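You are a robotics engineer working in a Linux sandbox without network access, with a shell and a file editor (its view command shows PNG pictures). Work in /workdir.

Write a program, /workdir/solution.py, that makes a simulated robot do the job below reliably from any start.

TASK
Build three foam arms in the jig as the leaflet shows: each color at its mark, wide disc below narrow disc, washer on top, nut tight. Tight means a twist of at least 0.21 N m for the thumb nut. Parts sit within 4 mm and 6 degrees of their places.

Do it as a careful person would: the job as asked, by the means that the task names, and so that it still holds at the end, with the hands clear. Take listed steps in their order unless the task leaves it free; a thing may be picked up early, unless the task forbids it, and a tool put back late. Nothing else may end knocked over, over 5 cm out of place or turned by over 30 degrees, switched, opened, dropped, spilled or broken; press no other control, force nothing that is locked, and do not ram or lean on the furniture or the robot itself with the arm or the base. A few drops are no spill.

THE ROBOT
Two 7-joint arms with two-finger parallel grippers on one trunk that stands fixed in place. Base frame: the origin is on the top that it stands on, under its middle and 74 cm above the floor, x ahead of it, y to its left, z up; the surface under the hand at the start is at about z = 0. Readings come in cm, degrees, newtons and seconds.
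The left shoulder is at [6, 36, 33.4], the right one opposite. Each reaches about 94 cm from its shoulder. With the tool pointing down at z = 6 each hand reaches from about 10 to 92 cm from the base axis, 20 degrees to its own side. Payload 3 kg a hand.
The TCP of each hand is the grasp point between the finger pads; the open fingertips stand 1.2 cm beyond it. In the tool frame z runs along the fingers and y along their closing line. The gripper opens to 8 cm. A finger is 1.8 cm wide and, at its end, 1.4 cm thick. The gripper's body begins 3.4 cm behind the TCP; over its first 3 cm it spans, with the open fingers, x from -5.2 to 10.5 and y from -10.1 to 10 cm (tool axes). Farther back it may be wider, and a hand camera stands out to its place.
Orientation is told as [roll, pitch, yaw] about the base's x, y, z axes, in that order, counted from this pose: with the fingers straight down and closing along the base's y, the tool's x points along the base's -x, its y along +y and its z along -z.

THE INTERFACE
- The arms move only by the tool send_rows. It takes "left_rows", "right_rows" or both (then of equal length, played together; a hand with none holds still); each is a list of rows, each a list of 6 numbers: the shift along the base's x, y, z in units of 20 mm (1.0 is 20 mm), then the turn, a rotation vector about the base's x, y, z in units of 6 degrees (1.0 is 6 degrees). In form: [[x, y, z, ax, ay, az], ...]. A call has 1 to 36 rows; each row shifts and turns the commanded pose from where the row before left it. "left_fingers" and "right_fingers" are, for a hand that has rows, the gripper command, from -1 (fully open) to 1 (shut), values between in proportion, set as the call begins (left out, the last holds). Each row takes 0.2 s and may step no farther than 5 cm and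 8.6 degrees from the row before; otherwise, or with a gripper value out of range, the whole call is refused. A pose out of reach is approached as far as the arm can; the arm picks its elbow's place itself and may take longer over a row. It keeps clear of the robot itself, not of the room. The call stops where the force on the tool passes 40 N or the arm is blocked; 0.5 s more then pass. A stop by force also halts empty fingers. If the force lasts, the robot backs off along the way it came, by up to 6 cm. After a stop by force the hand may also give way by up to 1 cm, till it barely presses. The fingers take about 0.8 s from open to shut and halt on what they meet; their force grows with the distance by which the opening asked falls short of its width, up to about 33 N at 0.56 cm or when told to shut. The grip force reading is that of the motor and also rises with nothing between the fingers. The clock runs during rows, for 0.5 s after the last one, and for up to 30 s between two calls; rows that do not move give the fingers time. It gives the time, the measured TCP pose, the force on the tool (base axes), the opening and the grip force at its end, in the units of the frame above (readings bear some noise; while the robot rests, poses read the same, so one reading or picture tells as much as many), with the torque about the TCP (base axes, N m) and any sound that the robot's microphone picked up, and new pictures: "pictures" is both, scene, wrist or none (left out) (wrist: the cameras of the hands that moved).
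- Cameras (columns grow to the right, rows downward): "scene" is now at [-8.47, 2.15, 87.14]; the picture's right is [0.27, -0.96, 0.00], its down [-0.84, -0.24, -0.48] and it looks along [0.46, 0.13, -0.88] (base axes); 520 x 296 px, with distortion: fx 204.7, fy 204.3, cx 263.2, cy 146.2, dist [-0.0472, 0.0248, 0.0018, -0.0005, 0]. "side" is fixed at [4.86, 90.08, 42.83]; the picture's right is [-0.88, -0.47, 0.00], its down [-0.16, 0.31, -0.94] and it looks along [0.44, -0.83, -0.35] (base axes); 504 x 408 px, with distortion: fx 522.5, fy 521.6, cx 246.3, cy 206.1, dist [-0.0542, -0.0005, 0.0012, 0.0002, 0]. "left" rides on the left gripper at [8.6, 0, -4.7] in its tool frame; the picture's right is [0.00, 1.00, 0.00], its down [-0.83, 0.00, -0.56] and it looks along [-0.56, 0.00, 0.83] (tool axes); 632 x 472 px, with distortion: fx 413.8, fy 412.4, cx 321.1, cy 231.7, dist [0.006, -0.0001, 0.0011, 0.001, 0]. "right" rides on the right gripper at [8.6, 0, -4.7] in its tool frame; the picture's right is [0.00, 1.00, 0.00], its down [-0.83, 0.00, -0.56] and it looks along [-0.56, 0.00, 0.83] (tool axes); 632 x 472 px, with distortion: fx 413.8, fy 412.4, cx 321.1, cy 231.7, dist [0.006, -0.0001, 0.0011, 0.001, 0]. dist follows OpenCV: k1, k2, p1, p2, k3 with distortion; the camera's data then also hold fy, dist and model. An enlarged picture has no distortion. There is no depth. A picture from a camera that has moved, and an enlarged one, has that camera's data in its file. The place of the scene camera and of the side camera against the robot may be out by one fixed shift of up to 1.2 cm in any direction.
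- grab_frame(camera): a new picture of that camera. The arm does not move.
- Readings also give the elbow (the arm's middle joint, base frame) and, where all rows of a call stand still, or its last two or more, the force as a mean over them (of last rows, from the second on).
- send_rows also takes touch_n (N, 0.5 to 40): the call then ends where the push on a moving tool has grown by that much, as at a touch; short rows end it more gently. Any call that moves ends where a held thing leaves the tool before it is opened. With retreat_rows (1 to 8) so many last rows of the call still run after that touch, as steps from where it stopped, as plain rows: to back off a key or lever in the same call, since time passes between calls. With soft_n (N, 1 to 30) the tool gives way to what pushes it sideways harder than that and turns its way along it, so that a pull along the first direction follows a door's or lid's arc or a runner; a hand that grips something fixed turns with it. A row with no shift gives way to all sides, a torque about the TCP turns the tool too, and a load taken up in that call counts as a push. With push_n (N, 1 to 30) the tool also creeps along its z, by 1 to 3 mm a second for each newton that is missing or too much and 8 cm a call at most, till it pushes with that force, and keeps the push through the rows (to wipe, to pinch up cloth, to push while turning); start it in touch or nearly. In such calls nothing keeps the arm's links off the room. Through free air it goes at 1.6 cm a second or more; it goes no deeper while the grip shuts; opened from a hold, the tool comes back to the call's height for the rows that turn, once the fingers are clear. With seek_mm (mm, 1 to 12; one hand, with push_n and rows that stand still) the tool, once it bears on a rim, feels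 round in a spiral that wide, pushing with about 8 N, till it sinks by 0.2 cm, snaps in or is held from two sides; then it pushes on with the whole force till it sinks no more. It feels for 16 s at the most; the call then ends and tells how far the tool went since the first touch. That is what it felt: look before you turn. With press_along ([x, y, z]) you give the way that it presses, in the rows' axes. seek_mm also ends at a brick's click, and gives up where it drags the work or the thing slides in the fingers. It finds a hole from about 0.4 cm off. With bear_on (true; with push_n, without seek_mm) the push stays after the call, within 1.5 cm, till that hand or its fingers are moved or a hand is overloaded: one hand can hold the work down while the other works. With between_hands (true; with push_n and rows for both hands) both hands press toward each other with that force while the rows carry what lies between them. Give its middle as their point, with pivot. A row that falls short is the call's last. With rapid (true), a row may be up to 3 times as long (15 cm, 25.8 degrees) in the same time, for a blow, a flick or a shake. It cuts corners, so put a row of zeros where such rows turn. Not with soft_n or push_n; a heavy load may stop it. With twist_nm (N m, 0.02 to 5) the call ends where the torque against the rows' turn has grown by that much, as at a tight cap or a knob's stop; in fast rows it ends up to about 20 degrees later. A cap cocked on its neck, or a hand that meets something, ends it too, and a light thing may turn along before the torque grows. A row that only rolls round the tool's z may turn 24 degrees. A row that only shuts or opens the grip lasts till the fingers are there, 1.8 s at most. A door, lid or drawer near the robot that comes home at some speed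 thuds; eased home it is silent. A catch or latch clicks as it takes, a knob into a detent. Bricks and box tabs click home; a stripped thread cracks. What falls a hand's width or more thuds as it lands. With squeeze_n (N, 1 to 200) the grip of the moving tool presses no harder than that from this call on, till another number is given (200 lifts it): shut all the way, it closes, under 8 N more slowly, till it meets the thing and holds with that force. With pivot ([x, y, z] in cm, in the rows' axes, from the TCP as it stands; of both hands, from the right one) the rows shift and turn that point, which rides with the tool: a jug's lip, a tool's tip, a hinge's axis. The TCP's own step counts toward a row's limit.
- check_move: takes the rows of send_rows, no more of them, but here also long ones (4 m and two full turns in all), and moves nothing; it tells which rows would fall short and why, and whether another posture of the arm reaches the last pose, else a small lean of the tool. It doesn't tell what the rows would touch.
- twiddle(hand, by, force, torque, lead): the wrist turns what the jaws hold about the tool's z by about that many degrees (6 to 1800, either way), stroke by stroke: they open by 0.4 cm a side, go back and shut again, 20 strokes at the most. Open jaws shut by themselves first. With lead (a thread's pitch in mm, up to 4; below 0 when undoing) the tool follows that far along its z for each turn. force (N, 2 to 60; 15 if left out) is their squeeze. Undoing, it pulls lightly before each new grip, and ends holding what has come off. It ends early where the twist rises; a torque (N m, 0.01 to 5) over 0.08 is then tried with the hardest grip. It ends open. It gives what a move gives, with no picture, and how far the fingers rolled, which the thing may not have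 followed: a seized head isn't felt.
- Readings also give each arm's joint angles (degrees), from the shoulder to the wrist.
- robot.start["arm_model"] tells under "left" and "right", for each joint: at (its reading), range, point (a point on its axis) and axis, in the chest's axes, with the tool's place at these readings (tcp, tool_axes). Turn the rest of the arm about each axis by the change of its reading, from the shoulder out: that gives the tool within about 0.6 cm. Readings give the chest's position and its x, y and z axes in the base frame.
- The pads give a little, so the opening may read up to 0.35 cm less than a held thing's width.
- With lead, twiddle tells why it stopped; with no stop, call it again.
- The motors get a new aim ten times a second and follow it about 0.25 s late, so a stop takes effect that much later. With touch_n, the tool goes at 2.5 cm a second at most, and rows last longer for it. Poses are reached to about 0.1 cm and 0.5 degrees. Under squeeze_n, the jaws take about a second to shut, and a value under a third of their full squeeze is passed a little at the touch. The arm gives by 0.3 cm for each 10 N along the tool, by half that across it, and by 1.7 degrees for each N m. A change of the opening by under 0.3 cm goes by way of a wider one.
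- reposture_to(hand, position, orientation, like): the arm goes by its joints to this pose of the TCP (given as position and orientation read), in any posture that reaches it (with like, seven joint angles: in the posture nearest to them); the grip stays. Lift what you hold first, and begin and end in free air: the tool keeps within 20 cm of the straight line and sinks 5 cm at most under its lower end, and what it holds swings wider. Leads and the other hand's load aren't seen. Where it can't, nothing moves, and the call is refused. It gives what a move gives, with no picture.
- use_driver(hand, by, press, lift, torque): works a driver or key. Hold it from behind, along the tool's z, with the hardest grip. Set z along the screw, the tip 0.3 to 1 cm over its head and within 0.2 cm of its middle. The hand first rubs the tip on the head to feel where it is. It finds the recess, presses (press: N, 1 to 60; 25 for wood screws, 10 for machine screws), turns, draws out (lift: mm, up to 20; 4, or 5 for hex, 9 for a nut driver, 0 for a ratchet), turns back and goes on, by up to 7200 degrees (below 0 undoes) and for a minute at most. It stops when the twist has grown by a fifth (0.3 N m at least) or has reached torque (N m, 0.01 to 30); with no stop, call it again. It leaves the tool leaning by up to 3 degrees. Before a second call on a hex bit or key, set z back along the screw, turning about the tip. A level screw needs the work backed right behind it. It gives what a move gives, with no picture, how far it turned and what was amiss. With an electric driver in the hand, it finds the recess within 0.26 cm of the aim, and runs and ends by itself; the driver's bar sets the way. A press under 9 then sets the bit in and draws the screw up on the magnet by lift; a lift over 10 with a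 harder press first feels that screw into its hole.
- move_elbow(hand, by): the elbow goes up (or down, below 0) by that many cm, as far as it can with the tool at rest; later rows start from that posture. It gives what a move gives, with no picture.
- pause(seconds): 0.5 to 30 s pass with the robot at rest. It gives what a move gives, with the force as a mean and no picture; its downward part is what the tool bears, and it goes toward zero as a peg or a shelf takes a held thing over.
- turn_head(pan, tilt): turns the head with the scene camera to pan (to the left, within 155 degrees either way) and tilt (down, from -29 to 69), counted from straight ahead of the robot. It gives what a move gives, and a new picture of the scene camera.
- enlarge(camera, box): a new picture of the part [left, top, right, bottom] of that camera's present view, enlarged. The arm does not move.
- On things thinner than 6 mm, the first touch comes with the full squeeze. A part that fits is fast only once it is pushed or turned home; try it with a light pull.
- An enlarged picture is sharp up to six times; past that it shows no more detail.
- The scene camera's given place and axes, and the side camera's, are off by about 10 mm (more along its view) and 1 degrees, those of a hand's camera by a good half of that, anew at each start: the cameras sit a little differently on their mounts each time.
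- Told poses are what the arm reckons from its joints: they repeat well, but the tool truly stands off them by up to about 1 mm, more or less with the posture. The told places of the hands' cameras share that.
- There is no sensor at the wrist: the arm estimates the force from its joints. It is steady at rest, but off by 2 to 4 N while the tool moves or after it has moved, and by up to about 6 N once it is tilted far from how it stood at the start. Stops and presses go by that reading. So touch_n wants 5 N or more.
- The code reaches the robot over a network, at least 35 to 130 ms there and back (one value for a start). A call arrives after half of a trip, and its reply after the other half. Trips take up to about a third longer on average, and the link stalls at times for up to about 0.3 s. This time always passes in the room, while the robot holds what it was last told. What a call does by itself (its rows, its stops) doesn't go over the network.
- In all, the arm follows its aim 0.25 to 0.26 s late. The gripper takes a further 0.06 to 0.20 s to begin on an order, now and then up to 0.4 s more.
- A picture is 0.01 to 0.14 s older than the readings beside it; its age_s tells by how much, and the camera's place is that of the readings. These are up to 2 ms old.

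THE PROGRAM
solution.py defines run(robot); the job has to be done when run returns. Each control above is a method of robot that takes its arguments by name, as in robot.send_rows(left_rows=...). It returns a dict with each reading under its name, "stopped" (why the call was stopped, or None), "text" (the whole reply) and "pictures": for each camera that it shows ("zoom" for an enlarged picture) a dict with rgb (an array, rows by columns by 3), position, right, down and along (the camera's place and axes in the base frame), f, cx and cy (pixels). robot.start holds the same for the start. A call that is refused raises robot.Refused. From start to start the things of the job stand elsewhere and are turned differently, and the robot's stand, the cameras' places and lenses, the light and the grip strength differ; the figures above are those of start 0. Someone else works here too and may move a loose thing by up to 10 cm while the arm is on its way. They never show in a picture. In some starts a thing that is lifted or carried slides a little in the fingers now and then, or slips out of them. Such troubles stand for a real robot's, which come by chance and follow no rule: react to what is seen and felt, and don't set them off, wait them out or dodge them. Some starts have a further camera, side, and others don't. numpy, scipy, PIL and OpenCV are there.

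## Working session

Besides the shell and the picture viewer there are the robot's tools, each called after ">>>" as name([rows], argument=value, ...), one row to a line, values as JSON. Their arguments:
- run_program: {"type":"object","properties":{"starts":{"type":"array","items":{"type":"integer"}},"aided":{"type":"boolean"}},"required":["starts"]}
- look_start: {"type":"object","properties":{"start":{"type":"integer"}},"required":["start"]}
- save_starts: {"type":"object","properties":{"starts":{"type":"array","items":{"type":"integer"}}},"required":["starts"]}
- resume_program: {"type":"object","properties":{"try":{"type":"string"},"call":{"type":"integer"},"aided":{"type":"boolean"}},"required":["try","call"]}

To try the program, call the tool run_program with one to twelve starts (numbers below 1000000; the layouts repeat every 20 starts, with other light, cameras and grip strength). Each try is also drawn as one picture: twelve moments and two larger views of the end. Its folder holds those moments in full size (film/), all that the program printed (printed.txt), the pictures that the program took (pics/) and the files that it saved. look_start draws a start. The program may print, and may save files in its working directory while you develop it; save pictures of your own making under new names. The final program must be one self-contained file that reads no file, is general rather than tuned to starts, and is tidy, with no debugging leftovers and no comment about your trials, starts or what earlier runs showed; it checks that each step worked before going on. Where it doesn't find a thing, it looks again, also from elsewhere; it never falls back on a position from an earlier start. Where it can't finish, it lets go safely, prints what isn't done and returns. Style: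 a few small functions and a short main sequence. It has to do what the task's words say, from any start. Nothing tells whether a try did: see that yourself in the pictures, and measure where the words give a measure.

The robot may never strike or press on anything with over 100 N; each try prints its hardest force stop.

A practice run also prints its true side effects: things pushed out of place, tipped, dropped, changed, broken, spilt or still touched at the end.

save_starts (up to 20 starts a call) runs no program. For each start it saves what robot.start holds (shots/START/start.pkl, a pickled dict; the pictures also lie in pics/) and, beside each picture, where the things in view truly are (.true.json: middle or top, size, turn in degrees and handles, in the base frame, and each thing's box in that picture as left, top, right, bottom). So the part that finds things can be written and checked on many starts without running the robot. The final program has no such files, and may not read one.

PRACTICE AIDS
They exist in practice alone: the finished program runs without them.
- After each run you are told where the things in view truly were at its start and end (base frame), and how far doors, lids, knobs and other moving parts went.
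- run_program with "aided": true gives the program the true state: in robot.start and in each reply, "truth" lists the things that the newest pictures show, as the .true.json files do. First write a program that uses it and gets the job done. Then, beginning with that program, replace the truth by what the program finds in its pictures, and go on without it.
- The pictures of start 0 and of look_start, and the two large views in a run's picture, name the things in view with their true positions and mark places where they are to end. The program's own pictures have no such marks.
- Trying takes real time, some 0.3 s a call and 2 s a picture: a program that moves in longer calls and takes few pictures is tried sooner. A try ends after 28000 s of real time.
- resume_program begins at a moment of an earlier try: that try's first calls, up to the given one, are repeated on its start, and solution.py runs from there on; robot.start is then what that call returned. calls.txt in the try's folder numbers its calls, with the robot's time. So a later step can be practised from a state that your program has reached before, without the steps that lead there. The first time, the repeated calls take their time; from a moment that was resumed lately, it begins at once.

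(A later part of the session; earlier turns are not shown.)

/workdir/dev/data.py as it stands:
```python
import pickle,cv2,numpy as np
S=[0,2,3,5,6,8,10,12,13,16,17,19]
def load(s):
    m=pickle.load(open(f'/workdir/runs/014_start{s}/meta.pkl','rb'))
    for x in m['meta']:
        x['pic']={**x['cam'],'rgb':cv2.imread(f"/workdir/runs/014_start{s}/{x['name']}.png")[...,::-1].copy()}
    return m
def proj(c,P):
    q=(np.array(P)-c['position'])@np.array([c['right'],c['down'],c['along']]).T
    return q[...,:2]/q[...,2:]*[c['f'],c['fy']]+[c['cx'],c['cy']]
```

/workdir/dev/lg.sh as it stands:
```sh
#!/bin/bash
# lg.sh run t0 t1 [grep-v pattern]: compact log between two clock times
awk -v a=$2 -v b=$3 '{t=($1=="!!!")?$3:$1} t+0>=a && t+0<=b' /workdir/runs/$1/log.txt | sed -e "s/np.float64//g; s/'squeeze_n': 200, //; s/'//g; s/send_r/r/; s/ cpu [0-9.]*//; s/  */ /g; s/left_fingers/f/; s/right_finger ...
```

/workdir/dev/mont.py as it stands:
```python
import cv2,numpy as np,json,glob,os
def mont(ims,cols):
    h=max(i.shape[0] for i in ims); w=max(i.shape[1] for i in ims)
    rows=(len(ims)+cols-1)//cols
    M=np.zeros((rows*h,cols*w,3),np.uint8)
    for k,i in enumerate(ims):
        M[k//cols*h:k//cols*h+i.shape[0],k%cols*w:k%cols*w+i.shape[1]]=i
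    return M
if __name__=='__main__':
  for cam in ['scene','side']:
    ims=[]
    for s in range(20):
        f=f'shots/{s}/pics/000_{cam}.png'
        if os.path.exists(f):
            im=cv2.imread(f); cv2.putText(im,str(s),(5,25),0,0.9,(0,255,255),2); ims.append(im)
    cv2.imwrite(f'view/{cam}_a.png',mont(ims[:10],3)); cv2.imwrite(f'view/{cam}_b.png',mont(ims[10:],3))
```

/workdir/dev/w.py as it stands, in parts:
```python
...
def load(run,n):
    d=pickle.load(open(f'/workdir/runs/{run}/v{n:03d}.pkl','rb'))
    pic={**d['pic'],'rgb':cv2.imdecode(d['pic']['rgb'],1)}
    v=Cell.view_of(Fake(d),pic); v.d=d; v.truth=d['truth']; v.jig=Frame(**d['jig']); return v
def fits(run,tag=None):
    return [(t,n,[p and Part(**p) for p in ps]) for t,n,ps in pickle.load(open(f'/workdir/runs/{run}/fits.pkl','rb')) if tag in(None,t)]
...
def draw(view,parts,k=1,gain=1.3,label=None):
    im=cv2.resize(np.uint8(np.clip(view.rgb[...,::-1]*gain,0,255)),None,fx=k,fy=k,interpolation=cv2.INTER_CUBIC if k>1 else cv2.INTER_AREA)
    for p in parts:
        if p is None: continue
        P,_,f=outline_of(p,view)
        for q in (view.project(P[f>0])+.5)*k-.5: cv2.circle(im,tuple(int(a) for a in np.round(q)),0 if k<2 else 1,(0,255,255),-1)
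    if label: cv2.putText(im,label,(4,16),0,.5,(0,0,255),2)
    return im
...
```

```bash
cd /workdir; bash dev/lg.sh 020_start45 255 345 | head -90
```

```text
 255.3 #226 r r 1 [36.03, -4.42, 12.0] F [-0.1, 2.4, -3.8] Mz -0.29 w 2.06
 258.0 #227 r r 10 {push_n: 14} [35.93, -4.33, 9.36] F [-2.8, 3.2, 11.3] Mz -0.04 w 2.06
 258.0 held v136 spindle [36.09 -3.88 10.18] tilt 1.3 sh 0.95 intool [ 0.88 -0.04 0.34] [ 0.98 -0. -0.18]
 258.0 watch_spindle v137 spindle [36.04 -3.83 10.1 ] tilt 0.7 sh 0.78 intool [ 0.81 -0.11 0.38] [ 0.99 -0. -0.15] [-0.91 0.41]
 259.8 #230 r r 1 {f: 0.05} [35.93, -4.35, 9.36] F [-0.1, 1.4, -2.0] Mz -0.11 w 3.76
 260.8 #231 r r 2 [33.96, -8.91, 9.74] F [0.8, 2.7, -2.6] Mz -0.32 w 3.76
 262.1 #232 r r 1 {f: -1.0} [33.97, -8.88, 9.73] F [-0.1, 2.4, -2.4] Mz -0.32 w 8.01
 262.1 sight_stack v138 spindle [36.05 -3.87 10.05] tilt 0.0 sh 0.77 off [0.05 0.07 0. ]
 263.1 #234 r r 2 [33.89, -8.95, 15.89] F [0.1, 2.3, -2.6] Mz -0.36 w 8.01
 263.1 ===== green wide disc call 234
 267.6 #235 repost r 0 [39.17, -7.4, 55.82] F [1.1, 1.2, -2.8] Mz 0.04 w 8.01
 270.1 #236 repost r 0 [32.82, -36.04, 73.0] F [0.9, 2.0, -0.7] Mz 0.09 w 8.01
 272.6 #237 repost l 0 [55.17, 30.29, 57.25] F [0.7, 1.4, 0.2] Mz 0.07 w 8.01
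 274.9 #238 repost l 0 [30.17, -23.9, 24.02] F [-0.3, 2.5, 0.1] Mz -0.26 w 8.01
 276.3 #239 r l 4 {f: -1.0} [30.14, -23.91, 9.2] F [0.3, 0.5, 0.5] Mz 0.15 w 8.01
 276.3 refit v139 wide green disc [ 30.09 -23.85 2.45] tilt 0.0 sh 0.98 moved [-0.09 0.05 0. ]
 277.6 #241 r l 1 {f: -0.85} [30.19, -23.81, 7.08] F [-0.3, 0.3, 0.2] Mz 0.04 w 7.4
 277.6 refit v140 wide green disc [ 30.07 -23.88 2.45] tilt 0.0 sh 0.98 moved [-0.02 -0.03 0. ]
 279.8 #243 r l 4 {touch_n: 12} [30.07, -23.89, 3.22] F [-0.1, 0.6, 0.5] Mz -0.25 w 7.4
 281.4 #244 r l 1 {f: 1.0} [30.0, -23.86, 3.16] F [0.9, 1.0, 0.2] Mz -0.11 w 5.73
 282.4 #245 r l 2 [30.02, -23.88, 5.12] F [0.5, 0.1, -0.9] Mz 0.01 w 5.73
 283.8 #246 r l 4 [29.98, -23.91, 24.04] F [0.0, 1.2, 1.0] Mz -0.11 w 5.73
 283.8 held v141 wide green disc [ 29.96 -23.91 23.4 ] tilt 0.3 sh 1.00 intool [ 0.01 -0.02 0.64] [ 0. 0.01 -1. ]
 286.4 #248 repost l 0 [36.01, 14.03, 24.06] F [1.4, 1.1, 0.3] Mz 0.03 w 5.58
 286.4 held v142 wide green disc [35.98 13.97 23.37] tilt 0.4 sh 0.46 intool [ 0.05 -0.04 0.69] [ 0.01 0. -1. ]
 286.4 sight_stack v143 spindle [36.01 13.96 10.05] tilt 0.0 sh 0.75 off [ 0.01 -0.02 0. ]
 287.4 #251 r l 1 [36.03, 13.99, 20.25] F [0.4, 0.9, 0.5] Mz -0.08 w 5.58
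 288.1 #252 r l 1 [36.07, 14.05, 20.24] F [-0.7, 0.2, 0.1] Mz -0.04 w 5.58
 290.0 #253 r l 7 {touch_n: 9} [36.13, 14.0, 20.01] F [-0.7, 2.3, 1.1] Mz -0.17 w 5.58 stopped in row 6 (left hand): the force on the tool changed by as much as was asked; 
 290.7 #254 r l 1 [35.87, 13.95, 20.29] F [0.3, 1.7, 0.5] Mz -0.11 w 5.58
 291.5 #255 r l 1 [35.89, 13.97, 20.31] F [-0.5, 1.8, -0.7] Mz -0.01 w 5.58
 293.3 #256 r l 8 {touch_n: 9} [35.91, 13.86, 20.01] F [0.7, 1.3, 1.8] Mz 0.07 w 5.58 stopped in row 6 (left hand): the force on the tool changed by as much as was asked; 
 294.0 #257 r l 1 [36.15, 14.23, 20.32] F [-0.5, 0.1, 0.9] Mz -0.07 w 5.58
 294.8 #258 r l 1 [36.21, 14.1, 20.3] F [-0.9, 1.2, 0.3] Mz -0.15 w 5.58
 296.6 #259 r l 8 {touch_n: 9} [36.27, 14.07, 20.0] F [-0.4, 0.6, 0.1] Mz 0.03 w 5.58 stopped in row 6 (left hand): the force on the tool changed by as much as was asked; 
 297.3 #260 r l 1 [36.01, 13.88, 20.28] F [-0.5, 0.2, -0.1] Mz -0.04 w 5.58
 298.1 #261 r l 1 [36.0, 13.9, 20.26] F [-0.7, 0.8, 0.3] Mz -0.25 w 5.58
 299.9 #262 r l 7 {touch_n: 9} [36.09, 13.76, 20.01] F [-0.3, 0.6, 1.7] Mz -0.08 w 5.58 stopped in row 6 (left hand): the force on the tool changed by as much as was asked; 
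 300.6 #263 r l 1 [35.99, 14.23, 20.2] F [-0.1, 0.8, 0.1] Mz -0.2 w 5.58
 301.3 #264 r l 1 [36.12, 14.22, 20.37] F [-1.7, 1.6, -0.7] Mz 0.01 w 5.58
 303.3 #265 r l 8 {touch_n: 9} [36.14, 14.16, 20.01] F [0.7, 1.0, 1.2] Mz 0.04 w 5.58 stopped in row 7 (left hand): the force on the tool changed by as much as was asked; 
 304.0 #266 r l 1 [36.17, 14.0, 20.27] F [0.3, 1.6, 0.4] Mz -0.01 w 5.58
 304.8 #267 r l 1 [36.16, 13.9, 20.3] F [-0.4, 1.5, 0.3] Mz -0.04 w 5.58
 306.6 #268 r l 8 {touch_n: 9} [36.25, 13.91, 20.0] F [0.3, 0.2, 0.8] Mz 0.07 w 5.58 stopped in row 6 (left hand): the force on the tool changed by as much as was asked; 
 307.3 #269 r l 1 [35.76, 14.19, 20.3] F [0.8, 1.9, -0.3] Mz -0.08 w 5.58
 308.1 #270 r l 1 [35.94, 14.1, 20.3] F [1.2, 1.3, -0.2] Mz -0.22 w 5.58
 309.9 #271 r l 8 {touch_n: 9} [36.03, 14.03, 20.0] F [0.1, 2.4, 0.3] Mz -0.18 w 5.58 stopped in row 6 (left hand): the force on the tool changed by as much as was asked; 
 310.6 #272 r l 1 [35.63, 13.89, 20.3] F [0.0, 1.3, 0.1] Mz -0.29 w 5.58
 311.4 #273 r l 1 [35.73, 13.85, 20.27] F [0.0, 2.1, 0.1] Mz -0.24 w 5.58
 313.3 #274 r l 8 {touch_n: 9} [35.86, 13.75, 19.98] F [0.0, 1.6, 1.7] Mz 0.02 w 5.58 stopped in row 7 (left hand): the force on the tool changed by as much as was asked; 
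 314.0 #275 r l 1 [36.25, 14.22, 20.35] F [0.2, 1.3, 0.2] Mz -0.1 w 5.58
 314.8 #276 r l 1 [36.32, 14.23, 20.22] F [0.6, 1.0, 0.9] Mz -0.03 w 5.58
 316.6 #277 r l 7 {touch_n: 9} [36.37, 14.21, 19.98] F [0.2, 1.0, -0.2] Mz 0.05 w 5.58 stopped in row 6 (left hand): the force on the tool changed by as much as was asked; 
 317.3 #278 r l 1 [36.04, 13.68, 20.23] F [0.1, 2.4, -1.4] Mz -0.09 w 5.58
 318.1 #279 r l 1 [36.06, 13.68, 20.34] F [-0.8, 2.1, -0.3] Mz -0.07 w 5.58
 319.9 #280 r l 8 {touch_n: 9} [36.07, 13.7, 20.02] F [0.4, 1.3, 0.3] Mz -0.05 w 5.58 stopped in row 7 (left hand): the force on the tool changed by as much as was asked; 
 320.7 #281 r l 1 [35.96, 14.37, 20.26] F [0.0, 0.2, 0.2] Mz -0.09 w 5.58
 321.4 #282 r l 1 [36.08, 14.33, 20.23] F [0.4, 1.3, 0.9] Mz 0.15 w 5.58
 323.3 #283 r l 7 {touch_n: 9} [36.17, 14.3, 19.99] F [-1.1, 0.4, 0.6] Mz 0.0 w 5.58 stopped in row 6 (left hand): the force on the tool changed by as much as was asked; 
 324.0 #284 r l 1 [36.3, 13.89, 20.27] F [1.0, 1.6, 0.0] Mz -0.05 w 5.58
 324.8 #285 r l 1 [36.3, 13.91, 20.26] F [1.1, 1.4, 0.3] Mz 0.02 w 5.58
 326.6 #286 r l 7 {touch_n: 9} [36.3, 13.79, 19.99] F [0.3, 1.4, 0.5] Mz -0.26 w 5.58 stopped in row 6 (left hand): the force on the tool changed by as much as was asked; 
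 327.3 #287 r l 1 [35.74, 14.3, 20.25] F [1.4, 1.1, 1.1] Mz -0.13 w 5.58
 328.0 #288 r l 1 [35.74, 14.19, 20.29] F [0.8, 1.5, 0.2] Mz -0.1 w 5.56
 329.9 #289 r l 8 {touch_n: 9} [35.8, 14.11, 19.98] F [-0.7, 1.6, 1.6] Mz -0.15 w 5.56 stopped in row 7 (left hand): the force on the tool changed by as much as was asked; 
 330.7 #290 r l 1 [36.07, 14.04, 20.25] F [-0.5, 1.7, 0.1] Mz 0.06 w 5.56
 331.4 #291 r l 1 [36.08, 14.05, 20.34] F [-0.4, 0.8, 0.3] Mz -0.04 w 5.56
 333.4 #292 r l 8 {touch_n: 9} [36.09, 13.96, 20.01] F [-0.5, 0.9, 2.2] Mz -0.14 w 5.56 stopped in row 7 (left hand): the force on the tool changed by as much as was asked; 
!!! At 333 s: the wide green disc did not go onto the spindle.
 334.1 #293 r l 1 [36.0, 14.07, 24.01] F [1.2, 0.4, 1.2] Mz -0.07 w 5.58
 334.1 ===== green wide disc call 293
 335.0 #294 repost l 0 [36.02, 14.05, 24.0] F [0.4, 0.9, 1.0] Mz -0.01 w 5.56
 335.0 held v144 wide green disc [35.99 13.99 23.31] tilt 0.1 sh 0.46 intool [ 0.05 -0.04 0.69] [ 0.01 0. -1. ]
 335.0 sight_stack v145 spindle [35.99 13.97 10.05] tilt 0.0 sh 0.74 off [-0.02 -0.02 0. ]
 336.3 #297 r l 1 [36.05, 14.04, 20.28] F [0.8, -0.1, 0.1] Mz -0.18 w 5.56
 337.1 #298 r l 1 [36.04, 14.05, 20.28] F [1.1, 0.6, 0.2] Mz -0.24 w 5.56
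 339.0 #299 r l 8 {touch_n: 9} [36.1, 14.0, 20.0] F [-1.0, 0.3, 0.7] Mz -0.02 w 5.56 stopped in row 7 (left hand): the force on the tool changed by as much as was asked; 
 339.7 #300 r l 1 [35.76, 13.93, 20.24] F [1.5, 1.5, -0.1] Mz -0.16 w 5.56
 340.4 #301 r l 1 [35.9, 13.94, 20.35] F [2.1, 1.1, -1.0] Mz 0.03 w 5.56
 342.4 #302 r l 8 {touch_n: 9} [35.98, 13.89, 20.0] F [0.9, 1.8, 2.1] Mz -0.01 w 5.56 stopped in row 7 (left hand): the force on the tool changed by as much as was asked; 
 343.1 #303 r l 1 [36.04, 14.18, 20.21] F [0.7, 2.0, -0.6] Mz -0.15 w 5.56
 343.8 #304 r l 1 [36.22, 14.14, 20.39] F [-1.1, 1.1, -0.1] Mz -0.25 w 5.56
```

```bash
cd /workdir && ls dev && sed -n 1,80p dev/v.py && cat dev/w.py | head -60
```

```text
base.py
build.sh
c1.py
data.py
e1.py
e2.py
e3.py
e4.py
e5.py
e6.py
e7.py
e8.py
e9.py
ed.py
ex.py
h_sp.py
hook.py
k2.py
kin.py
lg.sh
mk.sh
mock.py
mockall.sh
mont.py
n1.py
n10.py
n11.py
n12.py
n13.py
n14.py
n15.py
n16.py
n17.py
n18.py
n19.py
n2.py
n20.py
n21.py
n22.py
n23.py
n24.py
n3.py
n4.py
n5.py
n6.py
n7.py
n8.py
n9.py
pk.py
st.py
t1.py
t10.py
t2.py
t3.py
t4.py
t5.py
t6.py
t7.py
t8.py
t9.py
v.py
w.py
from data import *
import time,sys,glob
exec(''.join(open(f).read() for f in sorted(glob.glob('/workdir/src/[a-c]_*.py'))))
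np.set_printoptions(precision=2,suppress=True,linewidth=220)
def hide(view,pose,width=8):
    p,R=pose
    for s in(-1,1):
        pts=np.array([[x,s*(width/2+y),z] for z,t in((1.4,1.7),(-3.4,4.0)) for x in(-1.2,1.2) for y in(-.2,t)])
        cv2.fillConvexPoly(view.hidden,cv2.convexHull(np.int32(view.project(pts@R.T+p))),1)
def mk(x,cal=None):
    mount,cast=cal[x['hand']] if cal else (np.zeros(6),np.zeros(2))
    v=View(x['pic'],mount,cast); hide(v,x['pose']); return v
def calibrate(m,pick=None):
    cal={}
    for h in('right','left'):
        X_=[x for x in m['meta'] if x['hand']==h and (x['tag']=='cal' or x['name']=='p01')]
        if pick: X_=[X_[i] for i in pick]
        V=[mk(x) for x in X_]
        jig=Frame(np.array([m['jig'][0]+1,m['jig'][1],0.]),0)
        jig,mount,sh=fit_jig(V,jig,np.zeros(6),.6,[1,1,.7,.7,.4,.4,.2,.2,.1,.1,.05])
        cal[h]=mount,colour_cast(V[0],jig); cal[h+'jig']=jig,sh
    return cal
def cals():
    try: return pickle.load(open('/tmp/cals.pkl','rb'))
    except Exception:
        C={s:calibrate(load(s)) for s in S}; pickle.dump(C,open('/tmp/cals.pkl','wb')); return C
def draw(view,parts,k=1):
    im=cv2.resize(np.uint8(np.clip(view.rgb[...,::-1]*1.3,0,255)),None,fx=k,fy=k,interpolation=cv2.INTER_CUBIC)
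    for p in parts:
        P,_,f=outline_of(p,view)
        for q in (view.project(P[f>0])+.5)*k-.5: cv2.circle(im,tuple(int(a) for a in np.round(q)),0 if k<2 else 1,(0,255,255),-1)
    return im
def kind_of(t): return 'spindle' if 'spindle' in t['name'] else t['name'].replace('foam ','').replace('thick ','').replace('thumb ','')
"""offline helpers for hook-saved views"""
import glob,pickle,time,sys,os
import numpy as np,cv2
exec(''.join(open(f).read() for f in sorted(glob.glob('/workdir/src/[a-f]_*.py'))))
from mont import mont
np.set_printoptions(precision=2,suppress=True,linewidth=220)
def kind_of(n): return 'spindle' if 'spindle' in n else n.replace('foam ','').replace('thick ','').replace('thumb ','')
class Fake:
    def __init__(s,d): s.d=d; s.arm=s; s.mount=d['mount']; s.cast=d['cast']; s.held=d['held'] and Part(**d['held'])
    def pose(s): return s.d['pose']
    def reading(s,n): return s.d['width']
def load(run,n):
    d=pickle.load(open(f'/workdir/runs/{run}/v{n:03d}.pkl','rb'))
    pic={**d['pic'],'rgb':cv2.imdecode(d['pic']['rgb'],1)}
    v=Cell.view_of(Fake(d),pic); v.d=d; v.truth=d['truth']; v.jig=Frame(**d['jig']); return v
def fits(run,tag=None):
    return [(t,n,[p and Part(**p) for p in ps]) for t,n,ps in pickle.load(open(f'/workdir/runs/{run}/fits.pkl','rb')) if tag in(None,t)]
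def true_near(v,kind,c):
    T=[t for t in v.truth if kind_of(t['name'])==kind]
    return min(T,key=lambda t:np.linalg.norm(c-t['centre'])) if T else None
def draw(view,parts,k=1,gain=1.3,label=None):
    im=cv2.resize(np.uint8(np.clip(view.rgb[...,::-1]*gain,0,255)),None,fx=k,fy=k,interpolation=cv2.INTER_CUBIC if k>1 else cv2.INTER_AREA)
    for p in parts:
        if p is None: continue
        P,_,f=outline_of(p,view)
        for q in (view.project(P[f>0])+.5)*k-.5: cv2.circle(im,tuple(int(a) for a in np.round(q)),0 if k<2 else 1,(0,255,255),-1)
    if label: cv2.putText(im,label,(4,16),0,.5,(0,0,255),2)
    return im
def crop(view,parts,c,r,size=300,**kw):
    px=view.project(np.array(c,float)); h=r*view.scale(np.array(c,float)); k=size/2/h; lab=kw.pop('label',None)
    im=draw(view,parts,k,**kw); M=np.float32([[1,0,size/2-(px[0]+.5)*k],[0,1,size/2-(px[1]+.5)*k]])
    im=cv2.warpAffine(im,M,(size,size))
    if lab: cv2.putText(im,lab,(4,16),0,.5,(0,0,255),2)
    return im
```

```bash
cd /workdir/dev && cat > n25.py <<'E'
from w import *
run='020_start45'
F={n:ps for t,n,ps in fits(run)}
ims=[draw(load(run,n),F[n][:1],0.8,label='v%d'%n) for n in (141,142)]
cv2.imwrite('/workdir/m.png',mont(ims,2))
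E
OMP_NUM_THREADS=1 python3 n25.py; cd ..; for s in 40 42 44 45 47 48 50 52 53 54 57 59; do echo -n "$s: "; grep -E "measure_held" runs/020_start$s/log.txt | sed -E 's/.* (v[0-9]+) (.*) \[.*\] tilt .* sh ([0-9.]+) .*/\1 \2 \3/' | awk '$NF<0.8' | tr '\n' ';' | cut -c1-400; echo; done
```

```text
40: v55 spindle 0.79;v56 spindle 0.75;v60 spindle 0.77;

42: v70 spindle 0.58;v72 spindle 0.56;v74 spindle 0.76;v202 nut 0.77;v254 nut 0.65;

44: v68 spindle 0.59;v70 spindle 0.57;v72 spindle 0.53;v74 spindle 0.50;

45: v142 wide green disc 0.46;v144 wide green disc 0.46;v146 wide green disc 0.46;v148 wide green disc 0.46;v150 wide green disc 0.46;v152 wide green disc 0.46;v154 wide green disc 0.46;v156 wide green disc 0.46;v158 wide green disc 0.46;v160 wide green disc 0.47;

47: v65 spindle 0.75;v67 spindle 0.50;v85 spindle 0.47;v128 washer 0.49;

48: v77 spindle 0.79;v80 spindle 0.77;v163 nut 0.69;v164 nut 0.77;

50: v65 spindle 0.79;v72 spindle 0.79;v73 spindle 0.74;v75 spindle 0.76;v141 washer 0.76;v142 washer 0.70;v147 nut 0.70;v148 nut 0.66;v154 nut 0.78;v155 nut 0.74;v161 nut 0.72;v162 nut 0.67;

52: v63 spindle 0.48;v73 spindle 0.49;v83 spindle 0.47;v118 narrow pink disc 0.79;v124 washer 0.79;v159 washer 0.79;v164 nut 0.61;v165 nut 0.65;v171 nut 0.76;v172 nut 0.77;v178 nut 0.69;v179 nut 0.70;

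53: v72 spindle 0.77;v118 narrow pink disc 0.79;v135 washer 0.79;v136 washer 0.76;

54: v68 spindle 0.76;v70 spindle 0.76;v146 nut 0.78;v147 nut 0.76;v154 nut 0.74;

57: v67 spindle 0.62;v82 spindle 0.50;v83 spindle 0.69;v146 washer 0.75;v147 washer 0.70;v152 washer 0.75;v178 washer 0.66;v179 washer 0.67;v184 nut 0.79;

59: v57 spindle 0.72;v62 spindle 0.79;v68 spindle 0.75;v86 spindle 0.78;v102 spindle 0.78;v151 washer 0.72;v157 washer 0.77;v178 nut 0.79;
```

View /workdir/m.png

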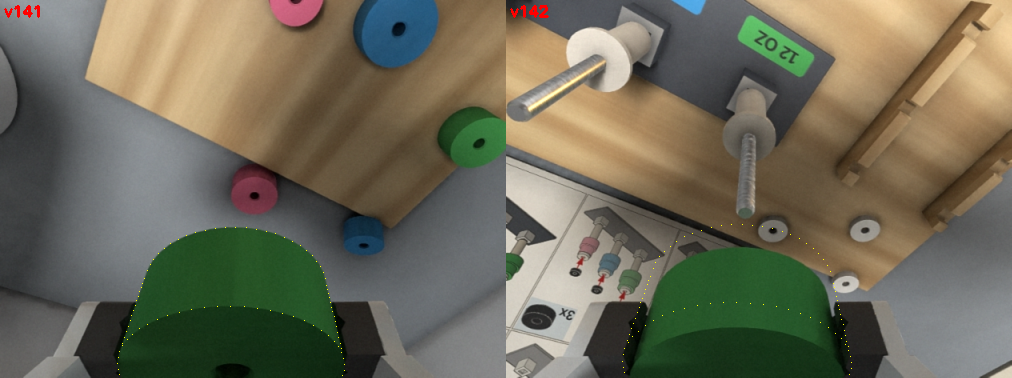

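```bash
cd /workdir && bash dev/lg.sh 020_start40 385 500 | cut -c1-170 | head -90
```

```text
 388.7 #325 repost l 0 [48.98, 25.84, 23.99] F [-0.1, 0.2, 1.3] Mz 0.27 w 4.8
 390.2 #326 r l 4 {f: -1.0} [48.95, 25.65, 8.63] F [0.3, 1.1, 1.8] Mz -0.05 w 8.0
 390.2 refit v131 washer [48.92 25.84 1.6 ] tilt 0.0 sh 0.97 moved [-0.07 0.07 0. ]
 391.5 #328 r l 1 {f: -0.2} [48.99, 25.87, 6.55] F [0.0, 0.2, 0.5] Mz 0.08 w 4.8
 391.5 refit v132 washer [48.89 25.82 1.6 ] tilt 0.0 sh 1.00 moved [-0.03 -0.02 0. ]
 393.8 #330 r l 4 {touch_n: 12} [48.84, 25.87, 2.64] F [-0.5, 1.0, 0.1] Mz 0.19 w 4.8
 394.9 #331 r l 1 {f: 1.0} [48.84, 25.87, 2.64] F [0.2, 0.6, 0.2] Mz 0.17 w 3.01
 395.9 #332 r l 2 [48.8, 25.85, 4.6] F [0.3, -0.3, -0.7] Mz -0.02 w 3.01
 397.4 #333 r l 5 [48.78, 25.84, 24.05] F [1.0, -0.2, -0.7] Mz 0.05 w 3.01
 397.4 held v133 washer [48.84 25.79 23. ] tilt 0.4 sh 0.81 intool [-0.08 -0.02 1.05] [-0. 0.01 -1. ]
 400.8 #335 repost l 0 [37.27, 2.22, 24.4] F [1.0, -0.1, -0.6] Mz 0.13 w 0.0 heard: thud stopped (left hand): the held thing left the tool; 
 401.8 #336 r l 2 [36.98, 4.03, 28.97] F [-0.1, -0.5, -0.6] Mz 0.01 w 0.0
!!! At 402 s: the washer slipped out of the fingers.
 403.3 #337 r l 1 {f: -1.0} [37.0, 4.06, 29.05] F [1.1, -0.1, 0.6] Mz 0.14 w 7.99
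 403.3 ===== pink washer call 337
 403.3 sight_stack v134 washer [36.28 1.27 16.34] tilt 0.0 sh 0.37 off [0.3 0.22 0. ]
 407.9 #339 repost l 0 [33.04, 1.07, 30.22] F [0.8, 0.4, 0.2] Mz 0.06 w 7.99
 407.9 sight_stack v135 washer [35.99 1.12 16.34] tilt 0.0 sh 0.23 off [0.01 0.07 0. ]
 410.0 #341 repost l 0 [34.57, -1.42, 30.17] F [0.6, 1.3, 0.4] Mz -0.08 w 7.99
 410.0 sight_stack v136 washer [36.02 1.07 16.34] tilt 0.0 sh 0.26 off [0.04 0.02 0. ]
 413.5 #343 repost l 0 [34.51, 3.6, 30.21] F [0.4, -0.1, 1.3] Mz 0.26 w 7.99
 413.5 sight_stack v137 washer [35.8 1.37 16.34] tilt 0.0 sh 0.40 off [-0.18 0.31 0. ]
 415.3 #345 repost l 0 [36.93, 10.05, 34.84] F [0.7, 0.2, -1.1] Mz 0.04 w 7.99
 415.3 identify v139 washer [43.29 8.63 2.4 ] -> washer [43.16 9.08 0.96] tilt 23.6 sh 0.89 
 415.3 identify v140 washer [19.29 33.23 2.4 ] -> None
 415.3 identify v141 nut [26.29 22.23 2.4 ] -> nut [26.12 22.26 1.9 ] tilt 0.0 sh 0.96 
 415.3 identify v142 nut [22.49 -0.17 2.4 ] -> nut [22.42 -0.28 1.9 ] tilt 0.0 sh 0.98 
 415.3 identify v143 nut [27.29 4.23 2.4 ] -> nut [27.3 4.24 1.9 ] tilt 0.0 sh 0.98 
 415.3 identify v144 nut [33.49 -2.57 2.4 ] -> None
 415.3 identify v145 nut [31.89 22.63 2.4 ] -> None
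 415.3 identify v146 nut [37.89 29.83 2.4 ] -> None
 415.3 identify v147 nut [23.69 29.83 2.4 ] -> None
!!! At 415 s: there is no room to grasp a washer.
 420.1 #356 r l 1 {f: -1.0} [36.92, 10.03, 34.82] F [0.5, 0.2, -1.3] Mz 0.0 w 7.99
 420.1 ===== pink washer call 356
 420.1 sight_stack v148 washer [35.95 1.13 16.34] tilt 0.0 sh 0.33 off [-0.03 0.08 0. ]
 421.7 #358 repost l 0 [33.04, 1.07, 30.18] F [1.1, 0.9, 0.5] Mz 0.2 w 7.99
 421.7 sight_stack v149 washer [35.88 1.09 16.34] tilt 0.0 sh 0.22 off [-0.1 0.03 0. ]
 423.8 #360 repost l 0 [34.53, -1.47, 30.18] F [-0.4, 1.0, 0.8] Mz -0.06 w 7.99
 423.8 sight_stack v150 washer [35.87 0.79 16.34] tilt 0.0 sh 0.36 off [-0.11 -0.27 0. ]
 427.2 #362 repost l 0 [34.51, 3.62, 30.13] F [0.9, -0.5, 1.0] Mz 0.03 w 7.99
 427.2 sight_stack v151 washer [35.8 1.34 16.34] tilt 0.0 sh 0.42 off [-0.18 0.28 0. ]
 429.1 #364 repost l 0 [36.97, 10.03, 34.85] F [0.8, 0.4, -1.3] Mz 0.02 w 7.99
 429.1 identify v153 washer [43.38 8.86 2.4 ] -> washer [42.98 9.1 1.74] tilt 31.4 sh 0.92 
 429.1 identify v154 washer [19.38 33.26 2.4 ] -> None
 429.1 identify v155 nut [26.18 22.06 2.4 ] -> nut [26.1 22.25 1.9 ] tilt 0.0 sh 0.96 
 429.1 identify v156 nut [22.58 -0.34 2.4 ] -> nut [22.4 -0.28 1.9 ] tilt 0.0 sh 0.98 
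 429.1 identify v157 nut [27.38 4.26 2.4 ] -> nut [27.28 4.24 1.9 ] tilt 0.0 sh 0.97 
 429.1 identify v158 nut [33.38 -2.54 2.4 ] -> None
 429.1 identify v159 nut [31.78 22.66 2.4 ] -> None
 429.1 identify v160 nut [37.78 29.86 2.4 ] -> None
 429.1 identify v161 nut [23.58 29.66 2.4 ] -> None
 438.4 #375 repost l 0 [44.04, 9.02, 24.01] F [-0.1, -0.8, 0.3] Mz 0.2 w 7.99
 439.7 #376 r l 4 {f: -1.0} [44.01, 9.0, 8.62] F [-0.6, 0.8, 0.2] Mz 0.07 w 7.99
 439.7 refit raised; last view 162
!!! At 440 s: the washer is no longer where it was.
 441.2 #378 r l 4 [43.95, 9.07, 24.02] F [0.6, 0.5, -1.8] Mz 0.06 w 7.99
 441.9 #379 r l 1 {f: -1.0} [43.96, 9.07, 24.06] F [1.0, 0.7, -1.8] Mz 0.05 w 7.99
 441.9 ===== pink washer call 379
 441.9 sight_stack v163 washer [36.22 1.12 16.34] tilt 0.0 sh 0.30 off [0.24 0.06 0. ]
 447.5 #381 repost l 0 [33.05, 1.05, 30.25] F [0.7, 0.8, -1.6] Mz 0.1 w 7.99
 447.5 sight_stack v164 washer [35.96 1.01 16.34] tilt 0.0 sh 0.24 off [-0.02 -0.04 0. ]
 449.6 #383 repost l 0 [34.49, -1.49, 30.18] F [-0.5, 0.3, 0.1] Mz -0.06 w 7.99
 449.6 sight_stack v165 washer [35.95 0.95 16.34] tilt 0.0 sh 0.29 off [-0.03 -0.11 0. ]
 453.1 #385 repost l 0 [34.48, 3.6, 30.25] F [0.3, 0.1, 0.6] Mz -0.1 w 7.99
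 453.1 sight_stack v166 washer [35.88 1.28 16.34] tilt 0.0 sh 0.27 off [-0.1 0.23 0. ]
 454.9 #387 repost l 0 [36.99, 10.06, 34.85] F [0.4, -0.2, -0.7] Mz 0.14 w 7.99
 454.9 identify v168 washer [43.27 8.64 2.4 ] -> washer [42.97 9.07 1.33] tilt 15.7 sh 0.91 
 454.9 identify v169 nut [26.27 22.04 2.4 ] -> nut [26.1 22.24 1.9 ] tilt 0.0 sh 0.96 
 454.9 identify v170 nut [22.47 -0.36 2.4 ] -> nut [22.4 -0.29 1.9 ] tilt 0.0 sh 0.98 
 454.9 identify v171 nut [27.27 4.24 2.4 ] -> nut [27.26 4.23 1.9 ] tilt 0.0 sh 0.97 
 454.9 identify v172 nut [33.27 -2.56 2.4 ] -> None
 454.9 identify v173 nut [31.67 22.64 2.4 ] -> None
 454.9 identify v174 nut [23.67 29.64 2.4 ] -> None
 454.9 identify v175 nut [37.87 29.84 2.4 ] -> None
!!! At 455 s: there is no room to grasp a washer.
 458.9 #397 r l 1 {f: -1.0} [36.98, 10.06, 34.84] F [0.5, -0.5, -0.6] Mz 0.08 w 7.99
 458.9 ===== pink washer call 397
 458.9 sight_stack v176 washer [35.96 1.26 16.34] tilt 0.0 sh 0.42 off [-0.02 0.21 0. ]
 460.5 #399 repost l 0 [33.06, 1.1, 30.21] F [2.1, 1.2, -1.2] Mz 0.14 w 7.99
 460.5 sight_stack v177 washer [35.62 1.03 16.34] tilt 0.0 sh 0.39 off [-0.36 -0.02 0. ]
 462.6 #401 repost l 0 [34.54, -1.43, 30.22] F [0.5, 1.3, -0.1] Mz 0.18 w 7.99
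 462.6 sight_stack v178 washer [35.97 0.97 16.34] tilt 0.0 sh 0.22 off [-0.01 -0.08 0. ]
 466.1 #403 repost l 0 [34.5, 3.54, 30.16] F [0.8, -0.6, 2.2] Mz 0.14 w 7.99
 466.1 sight_stack v179 washer [35.8 1.36 16.34] tilt 0.0 sh 0.41 off [-0.18 0.31 0. ]
 468.0 #405 repost l 0 [36.99, 10.07, 34.8] F [0.6, -0.3, -0.8] Mz -0.1 w 7.99
 468.0 identify v181 washer [43.4 8.81 2.4 ] -> washer [42.99 9.09 1.75] tilt 31.3 sh 0.93 
 468.0 identify v182 washer [19.4 33.21 2.4 ] -> None
 468.0 identify v183 nut [26.2 22.21 2.4 ] -> nut [26.11 22.26 1.9 ] tilt 0.0 sh 0.96 
 468.0 identify v184 nut [22.6 -0.19 2.4 ] -> nut [22.41 -0.28 1.9 ] tilt 0.0 sh 0.98 
```

```bash
cd /workdir && bash dev/lg.sh 020_start47 355 400 | cut -c1-170 | head -50; echo; bash dev/lg.sh 020_start52 325 340 | cut -c1-170 | head -20
```

```text
 357.3 #288 repost l 0 [49.11, 29.14, 24.05] F [-0.8, -0.2, -0.3] Mz -0.09 w 5.2
 358.7 #289 r l 4 {f: -1.0} [49.13, 28.99, 8.6] F [-0.4, -0.5, -0.1] Mz 0.05 w 7.99
 358.7 refit v126 washer [48.98 28.99 1.6 ] tilt 0.0 sh 0.97 moved [-0.11 -0.08 0. ]
 360.2 #291 r l 1 {f: -0.2} [48.94, 28.95, 6.58] F [-0.3, -1.1, -0.1] Mz -0.02 w 4.79
 360.2 refit v127 washer [49. 28.99 1.6 ] tilt 0.0 sh 0.98 moved [ 0.01 -0. 0. ]
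 362.6 #293 r l 4 {touch_n: 12} [48.94, 28.99, 2.62] F [-1.2, -1.1, 0.5] Mz 0.09 w 4.79
 363.9 #294 r l 1 {f: 1.0} [48.92, 28.99, 2.63] F [-1.3, -0.7, 0.6] Mz 0.08 w 3.06
 364.9 #295 r l 2 [48.95, 28.99, 4.58] F [-0.3, -0.3, -0.7] Mz -0.09 w 3.06
 366.6 #296 r l 5 [48.93, 28.98, 24.05] F [-0.4, -1.0, -0.8] Mz -0.05 w 3.03
 366.6 held v128 washer [48.62 28.81 22.76] tilt 29.4 sh 0.49 intool [-0.35 -0.01 1.29] [-0.49 0. -0.87]
 367.9 #298 repost l 0 [48.94, 28.96, 24.0] F [-1.0, -0.4, -0.8] Mz 0.03 w 0.0 stopped (left hand): the held thing left the tool; 
 366.6 !! posture differs [ 25. -12. -0. 146. 26. 67. -141.]
 369.0 #299 r l 2 [47.08, 25.57, 27.1] F [-0.8, -0.1, -0.8] Mz -0.16 w 0.0
!!! At 369 s: the washer slipped out of the fingers.
 370.6 #300 r l 1 {f: -1.0} [47.09, 25.58, 27.05] F [-1.6, 0.6, -1.4] Mz -0.06 w 7.99
 370.6 ===== green washer call 300
 370.6 sight_stack v129 washer [36.06 14.14 16.34] tilt 0.0 sh 0.22 off [0.1 0.1 0. ]
 375.7 #302 repost l 0 [33.26, 14.01, 30.01] F [-0.7, -0.2, -0.7] Mz -0.08 w 7.99
 375.7 sight_stack v130 washer [36.04 14.03 16.34] tilt 0.0 sh 0.15 off [ 0.08 -0.02 0. ]
 378.2 #304 repost l 0 [34.61, 11.65, 29.98] F [-1.2, 0.5, -0.8] Mz -0.02 w 7.99
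 378.2 sight_stack v131 washer [35.91 13.98 16.34] tilt 0.0 sh 0.16 off [-0.05 -0.06 0. ]
 382.0 #306 repost l 0 [34.6, 16.42, 29.97] F [-1.2, 0.3, -0.2] Mz 0.0 w 7.99
 382.0 sight_stack v132 washer [35.99 13.99 16.34] tilt 0.0 sh 0.17 off [ 0.03 -0.06 0. ]
 384.5 #308 repost l 0 [37.02, 5.07, 34.56] F [-0.7, 0.1, 0.2] Mz -0.15 w 7.99
 384.5 identify v134 spindle [47.95 28.72 2.4 ] -> None
 384.5 identify v135 spindle [41.95 23.72 2.4 ] -> None
 384.5 identify v136 washer [48.75 28.72 2.4 ] -> washer [49.02 29.1 1.6 ] tilt 0.0 sh 0.97 
 384.5 identify v137 washer [42.75 24.12 2.4 ] -> washer [42.89 24.29 1.6 ] tilt 0.0 sh 0.96 
 384.5 identify v138 washer [53.55 19.72 2.4 ] -> None
 384.5 identify v139 nut [25.35 0.92 2.4 ] -> nut [25.15 0.97 1.9 ] tilt 0.0 sh 0.97 
 384.5 identify v140 nut [23.15 7.12 2.4 ] -> nut [22.95 7.17 1.9 ] tilt 0.0 sh 0.98 
 384.5 identify v141 nut [27.75 8.72 2.4 ] -> nut [27.75 8.78 1.9 ] tilt 0.0 sh 0.98 
 384.5 identify v142 nut [32.95 -7.68 2.4 ] -> None
 384.5 identify v143 nut [31.95 17.72 2.4 ] -> None
 384.5 identify v144 nut [37.75 24.92 2.4 ] -> None
 384.5 identify v145 nut [23.75 24.72 2.4 ] -> None
 393.8 #322 repost l 0 [37.04, 32.06, 34.58] F [-0.7, -0.2, 0.0] Mz -0.1 w 7.99
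 393.8 identify v147 spindle [47.85 29.08 2.4 ] -> None
 393.8 identify v148 spindle [42.25 24.88 2.4 ] -> None
 393.8 identify v149 spindle [43.85 39.68 2.4 ] -> None
 393.8 identify v150 spindle [43.85 37.88 2.4 ] -> None
 393.8 identify v151 washer [42.65 24.28 2.4 ] -> washer [42.85 24.24 1.6 ] tilt 0.0 sh 0.96 
 393.8 identify v152 washer [48.65 29.08 2.4 ] -> washer [48.99 29.04 1.6 ] tilt 0.0 sh 0.97 
 393.8 identify v153 washer [44.05 38.48 2.4 ] -> washer [44.26 38.86 1.6 ] tilt 0.0 sh 0.96 
 393.8 identify v154 washer [19.45 36.88 2.4 ] -> None
 393.8 identify v155 nut [23.05 7.28 2.4 ] -> nut [22.91 7.12 1.9 ] tilt 0.0 sh 0.96 
 393.8 identify v156 nut [27.65 8.88 2.4 ] -> nut [27.72 8.72 1.9 ] tilt 0.0 sh 0.96 
 393.8 identify v157 nut [38.25 14.68 2.4 ] -> None
 393.8 identify v158 nut [32.05 9.68 2.4 ] -> None
 393.8 identify v159 nut [31.25 18.08 2.4 ] -> None

 326.1 #280 r l 4 {f: -1.0} [48.53, 29.63, 8.77] F [-1.4, 0.6, -1.0] Mz 0.09 w 7.96
 326.1 refit v122 washer [48.34 29.49 1.6 ] tilt 0.0 sh 0.97 moved [-0.15 -0.11 0. ]
 327.5 #282 r l 1 {f: -0.2} [48.27, 29.47, 6.72] F [0.1, 0.4, 0.5] Mz 0.17 w 4.76
 327.5 refit v123 washer [48.34 29.48 1.6 ] tilt 0.0 sh 0.95 moved [-0. -0.01 0. ]
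 329.7 #284 r l 4 {touch_n: 12} [48.39, 29.49, 2.79] F [-0.1, 0.7, -0.2] Mz 0.12 w 4.76
 330.9 #285 r l 1 {f: 1.0} [48.39, 29.49, 2.79] F [0.2, 0.4, 0.0] Mz 0.11 w 2.97
 331.8 #286 r l 2 [48.31, 29.48, 4.76] F [0.6, 1.0, -0.4] Mz 0.01 w 2.97
 333.4 #287 r l 5 [48.35, 29.46, 24.03] F [-0.2, 2.0, -1.1] Mz -0.02 w 2.97
 333.4 held v124 washer [48.33 29.43 22.82] tilt 0.3 sh 0.79 intool [ 0.03 -0.01 1.21] [-0. -0. -1.]
 335.8 #289 repost l 0 [36.77, 4.67, 24.0] F [-1.5, 1.2, 0.7] Mz 0.07 w 0.0 heard: thud stopped (left hand): the held thing left the tool; 
 336.7 #290 r l 2 [36.58, 2.64, 28.53] F [-1.5, 0.7, -1.7] Mz 0.04 w 0.0
!!! At 337 s: the washer slipped out of the fingers.
 338.1 #291 r l 1 {f: -1.0} [36.58, 2.63, 28.55] F [-0.3, 1.5, -1.4] Mz 0.02 w 7.98
 338.1 ===== green washer call 291
 338.1 sight_stack v125 washer [35.97 3.99 16.31] tilt 0.0 sh 0.16 off [-0.05 0.02 0. ]
 339.6 #293 repost l 0 [33.2, 4.06, 29.93] F [-1.5, 1.3, -2.0] Mz 0.11 w 7.98
 339.6 sight_stack v126 washer [36.14 4. 16.31] tilt 0.0 sh 0.16 off [0.11 0.04 0. ]
```

```bash
cd /workdir/dev && cat > n25.py <<'E'
from w import *
run='020_start40'
F={n:ps for t,n,ps in fits(run)}
ims=[draw(load(run,n),F.get(n,[])[:1],0.7,label='v%d'%n) for n in (138,139,162)]
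run='020_start47'
F={n:ps for t,n,ps in fits(run)}
ims+=[draw(load(run,n),F.get(n,[])[:1],0.7,label='v%d'%n) for n in (128,)]
cv2.imwrite('/workdir/m.png',mont(ims,2))
E
OMP_NUM_THREADS=1 python3 n25.py; cd ..;  bash dev/lg.sh 020_start57 425 475 | cut -c1-170 | head -60
```

```text
 425.5 #351 r l 2 [35.97, 15.01, 23.99] F [-0.7, -0.8, -1.3] Mz -0.05 w 4.83
 425.5 sight_stack v149 washer [35.89 15.06 16.38] tilt 0.0 sh 0.78 off [-0.07 -0.01 0. ]
 425.5 ===== pink washer call 352
 429.5 #353 repost l 0 [47.11, 36.86, 24.02] F [-0.3, -1.2, 0.5] Mz -0.01 w 4.83
 431.6 #354 r l 4 {f: -1.0} [47.11, 36.85, 8.56] F [-1.3, -1.3, 1.9] Mz 0.16 w 8.0
 431.6 refit v150 washer [46.98 36.77 1.6 ] tilt 0.0 sh 0.97 moved [-0.1 -0.11 0. ]
 433.0 #356 r l 1 {f: -0.2} [46.85, 36.8, 6.69] F [-0.8, -0.5, 3.3] Mz -0.04 w 4.81
 433.0 refit v151 washer [46.96 36.8 1.6 ] tilt 0.0 sh 0.99 moved [-0.02 0.03 0. ]
 435.3 #358 r l 5 {touch_n: 12} [46.98, 36.85, 2.57] F [-0.3, 0.0, 2.9] Mz 0.13 w 4.81
 436.5 #359 r l 1 {f: 1.0} [46.98, 36.85, 2.57] F [-0.2, 0.3, 2.9] Mz 0.13 w 3.11
 437.6 #360 r l 2 [46.97, 36.83, 4.54] F [-0.1, -1.2, 0.8] Mz 0.09 w 3.11
 439.1 #361 r l 5 [47.02, 36.83, 24.0] F [0.5, -0.7, -0.5] Mz -0.06 w 3.11
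 439.1 held v152 washer [46.95 36.82 23.06] tilt 0.2 sh 0.75 intool [ 0.04 -0.06 0.94] [-0. -0. -1.]
 442.0 #363 repost l 0 [36.04, 6.04, 24.0] F [0.5, 0.1, 0.9] Mz -0.01 w 3.11
 442.0 held v153 washer [36.18 5.65 22.63] tilt 4.9 sh 0.84 intool [-0.41 -0.06 1.37] [-0.09 -0.01 -1. ]
 443.3 #365 repost l 0 [35.79, 6.61, 24.05] F [0.0, -0.2, 0.3] Mz -0.01 w 3.11
 443.3 held v154 washer [36. 6.09 22.7 ] tilt 0.5 sh 0.83 intool [-0.44 -0.07 1.39] [-0.1 -0.01 -1. ]
 443.3 sight_stack v155 narrow pink disc [35.9 6.11 14.73] tilt 0.0 sh 0.76 off [-0.09 0.04 0. ]
 444.2 #368 r l 1 [35.69, 6.61, 20.05] F [1.8, -0.3, 1.4] Mz 0.07 w 3.11
 445.0 #369 r l 1 [35.65, 6.62, 20.05] F [1.7, -0.3, 1.4] Mz 0.04 w 3.11
 446.9 #370 r l 7 {touch_n: 9} [35.68, 6.59, 19.34] F [0.3, -0.7, 9.1] Mz 0.12 w 3.11
 448.4 #371 r l 4 {touch_n: 7} [35.67, 6.66, 18.53] F [1.1, -1.6, 3.1] Mz 0.08 w 2.98 stopped in row 4 (left hand): the force on the tool changed by as much as was asked;
 449.5 #372 r l 1 {f: -0.2} [35.66, 6.67, 18.5] F [1.7, -1.3, 1.2] Mz 0.02 w 4.79 heard: thud
 450.7 #373 r l 2 [35.59, 6.68, 24.01] F [1.6, -0.6, 0.3] Mz 0.01 w 4.79
 450.7 sight_stack v156 washer [35.94 6.01 16.38] tilt 0.0 sh 0.20 off [-0.04 -0.05 0. ]
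 453.0 #375 repost l 0 [33.14, 6.12, 30.06] F [0.2, 0.1, -0.1] Mz -0.06 w 4.79
 454.2 #376 r l 1 {f: -1.0} [33.15, 6.14, 30.05] F [0.1, -0.3, 0.0] Mz -0.04 w 7.98
 454.2 sight_stack v157 washer [35.93 6.07 16.38] tilt 0.0 sh 0.21 off [-0.05 0. 0. ]
 456.4 #378 repost l 0 [34.56, 3.67, 30.04] F [-0.2, -0.5, 1.9] Mz 0.04 w 7.98
 456.4 sight_stack v158 washer [35.71 5.8 16.38] tilt 0.0 sh 0.40 off [-0.27 -0.27 0. ]
 460.1 #380 repost l 0 [34.59, 8.49, 30.07] F [0.2, -1.7, 0.9] Mz 0.02 w 7.98
 460.1 sight_stack v159 washer [35.87 6.14 16.38] tilt 0.0 sh 0.18 off [-0.11 0.07 0. ]
!!! At 460 s: the washer was not seen in its place.
 461.0 #382 r l 1 {f: -1.0} [34.59, 8.49, 30.05] F [0.3, -1.6, 0.5] Mz 0.01 w 7.98
 461.0 ===== pink washer call 382
 461.0 sight_stack v160 washer [35.88 6.14 16.38] tilt 0.0 sh 0.18 off [-0.1 0.07 0. ]
 463.2 #384 repost l 0 [33.14, 6.09, 30.01] F [-1.0, 1.8, 1.9] Mz 0.05 w 7.98
 463.2 sight_stack v161 washer [35.9 6.01 16.38] tilt 0.0 sh 0.17 off [-0.08 -0.05 0. ]
 465.5 #386 repost l 0 [34.6, 3.74, 30.01] F [-1.2, 1.1, 0.9] Mz -0.04 w 7.98
 465.5 sight_stack v162 washer [35.71 5.81 16.38] tilt 0.0 sh 0.43 off [-0.27 -0.26 0. ]
 469.1 #388 repost l 0 [34.53, 8.48, 30.04] F [1.1, -0.3, 0.9] Mz 0.16 w 7.98
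 469.1 sight_stack v163 washer [35.88 6.17 16.38] tilt 0.0 sh 0.20 off [-0.1 0.1 0. ]
 471.0 #390 repost l 0 [36.95, 15.13, 34.54] F [0.7, 0.3, 1.2] Mz 0.0 w 7.98
 471.0 identify v165 spindle [43.46 8.77 2.4 ] -> None
 471.0 identify v166 washer [42.46 8.57 2.4 ] -> washer [42.58 8.42 1.6 ] tilt 0.0 sh 0.97 
 471.0 identify v167 nut [22.26 25.77 2.4 ] -> nut [21.97 25.96 1.9 ] tilt 0.0 sh 0.98 
 471.0 identify v168 nut [24.06 7.57 2.4 ] -> nut [23.92 7.55 1.9 ] tilt 0.0 sh 0.99 
 471.0 identify v169 nut [24.26 14.97 2.4 ] -> nut [23.9 15.06 1.9 ] tilt 0.0 sh 0.99 
 471.0 identify v170 nut [38.66 6.97 2.4 ] -> None
 471.0 identify v171 nut [31.66 27.57 2.4 ] -> None
 471.0 identify v172 nut [32.86 2.37 2.4 ] -> None
 471.0 identify v173 nut [37.66 34.97 2.4 ] -> None
 471.0 identify v174 nut [52.06 31.77 2.4 ] -> None
 471.0 identify v175 nut [23.66 34.77 2.4 ] -> None
```

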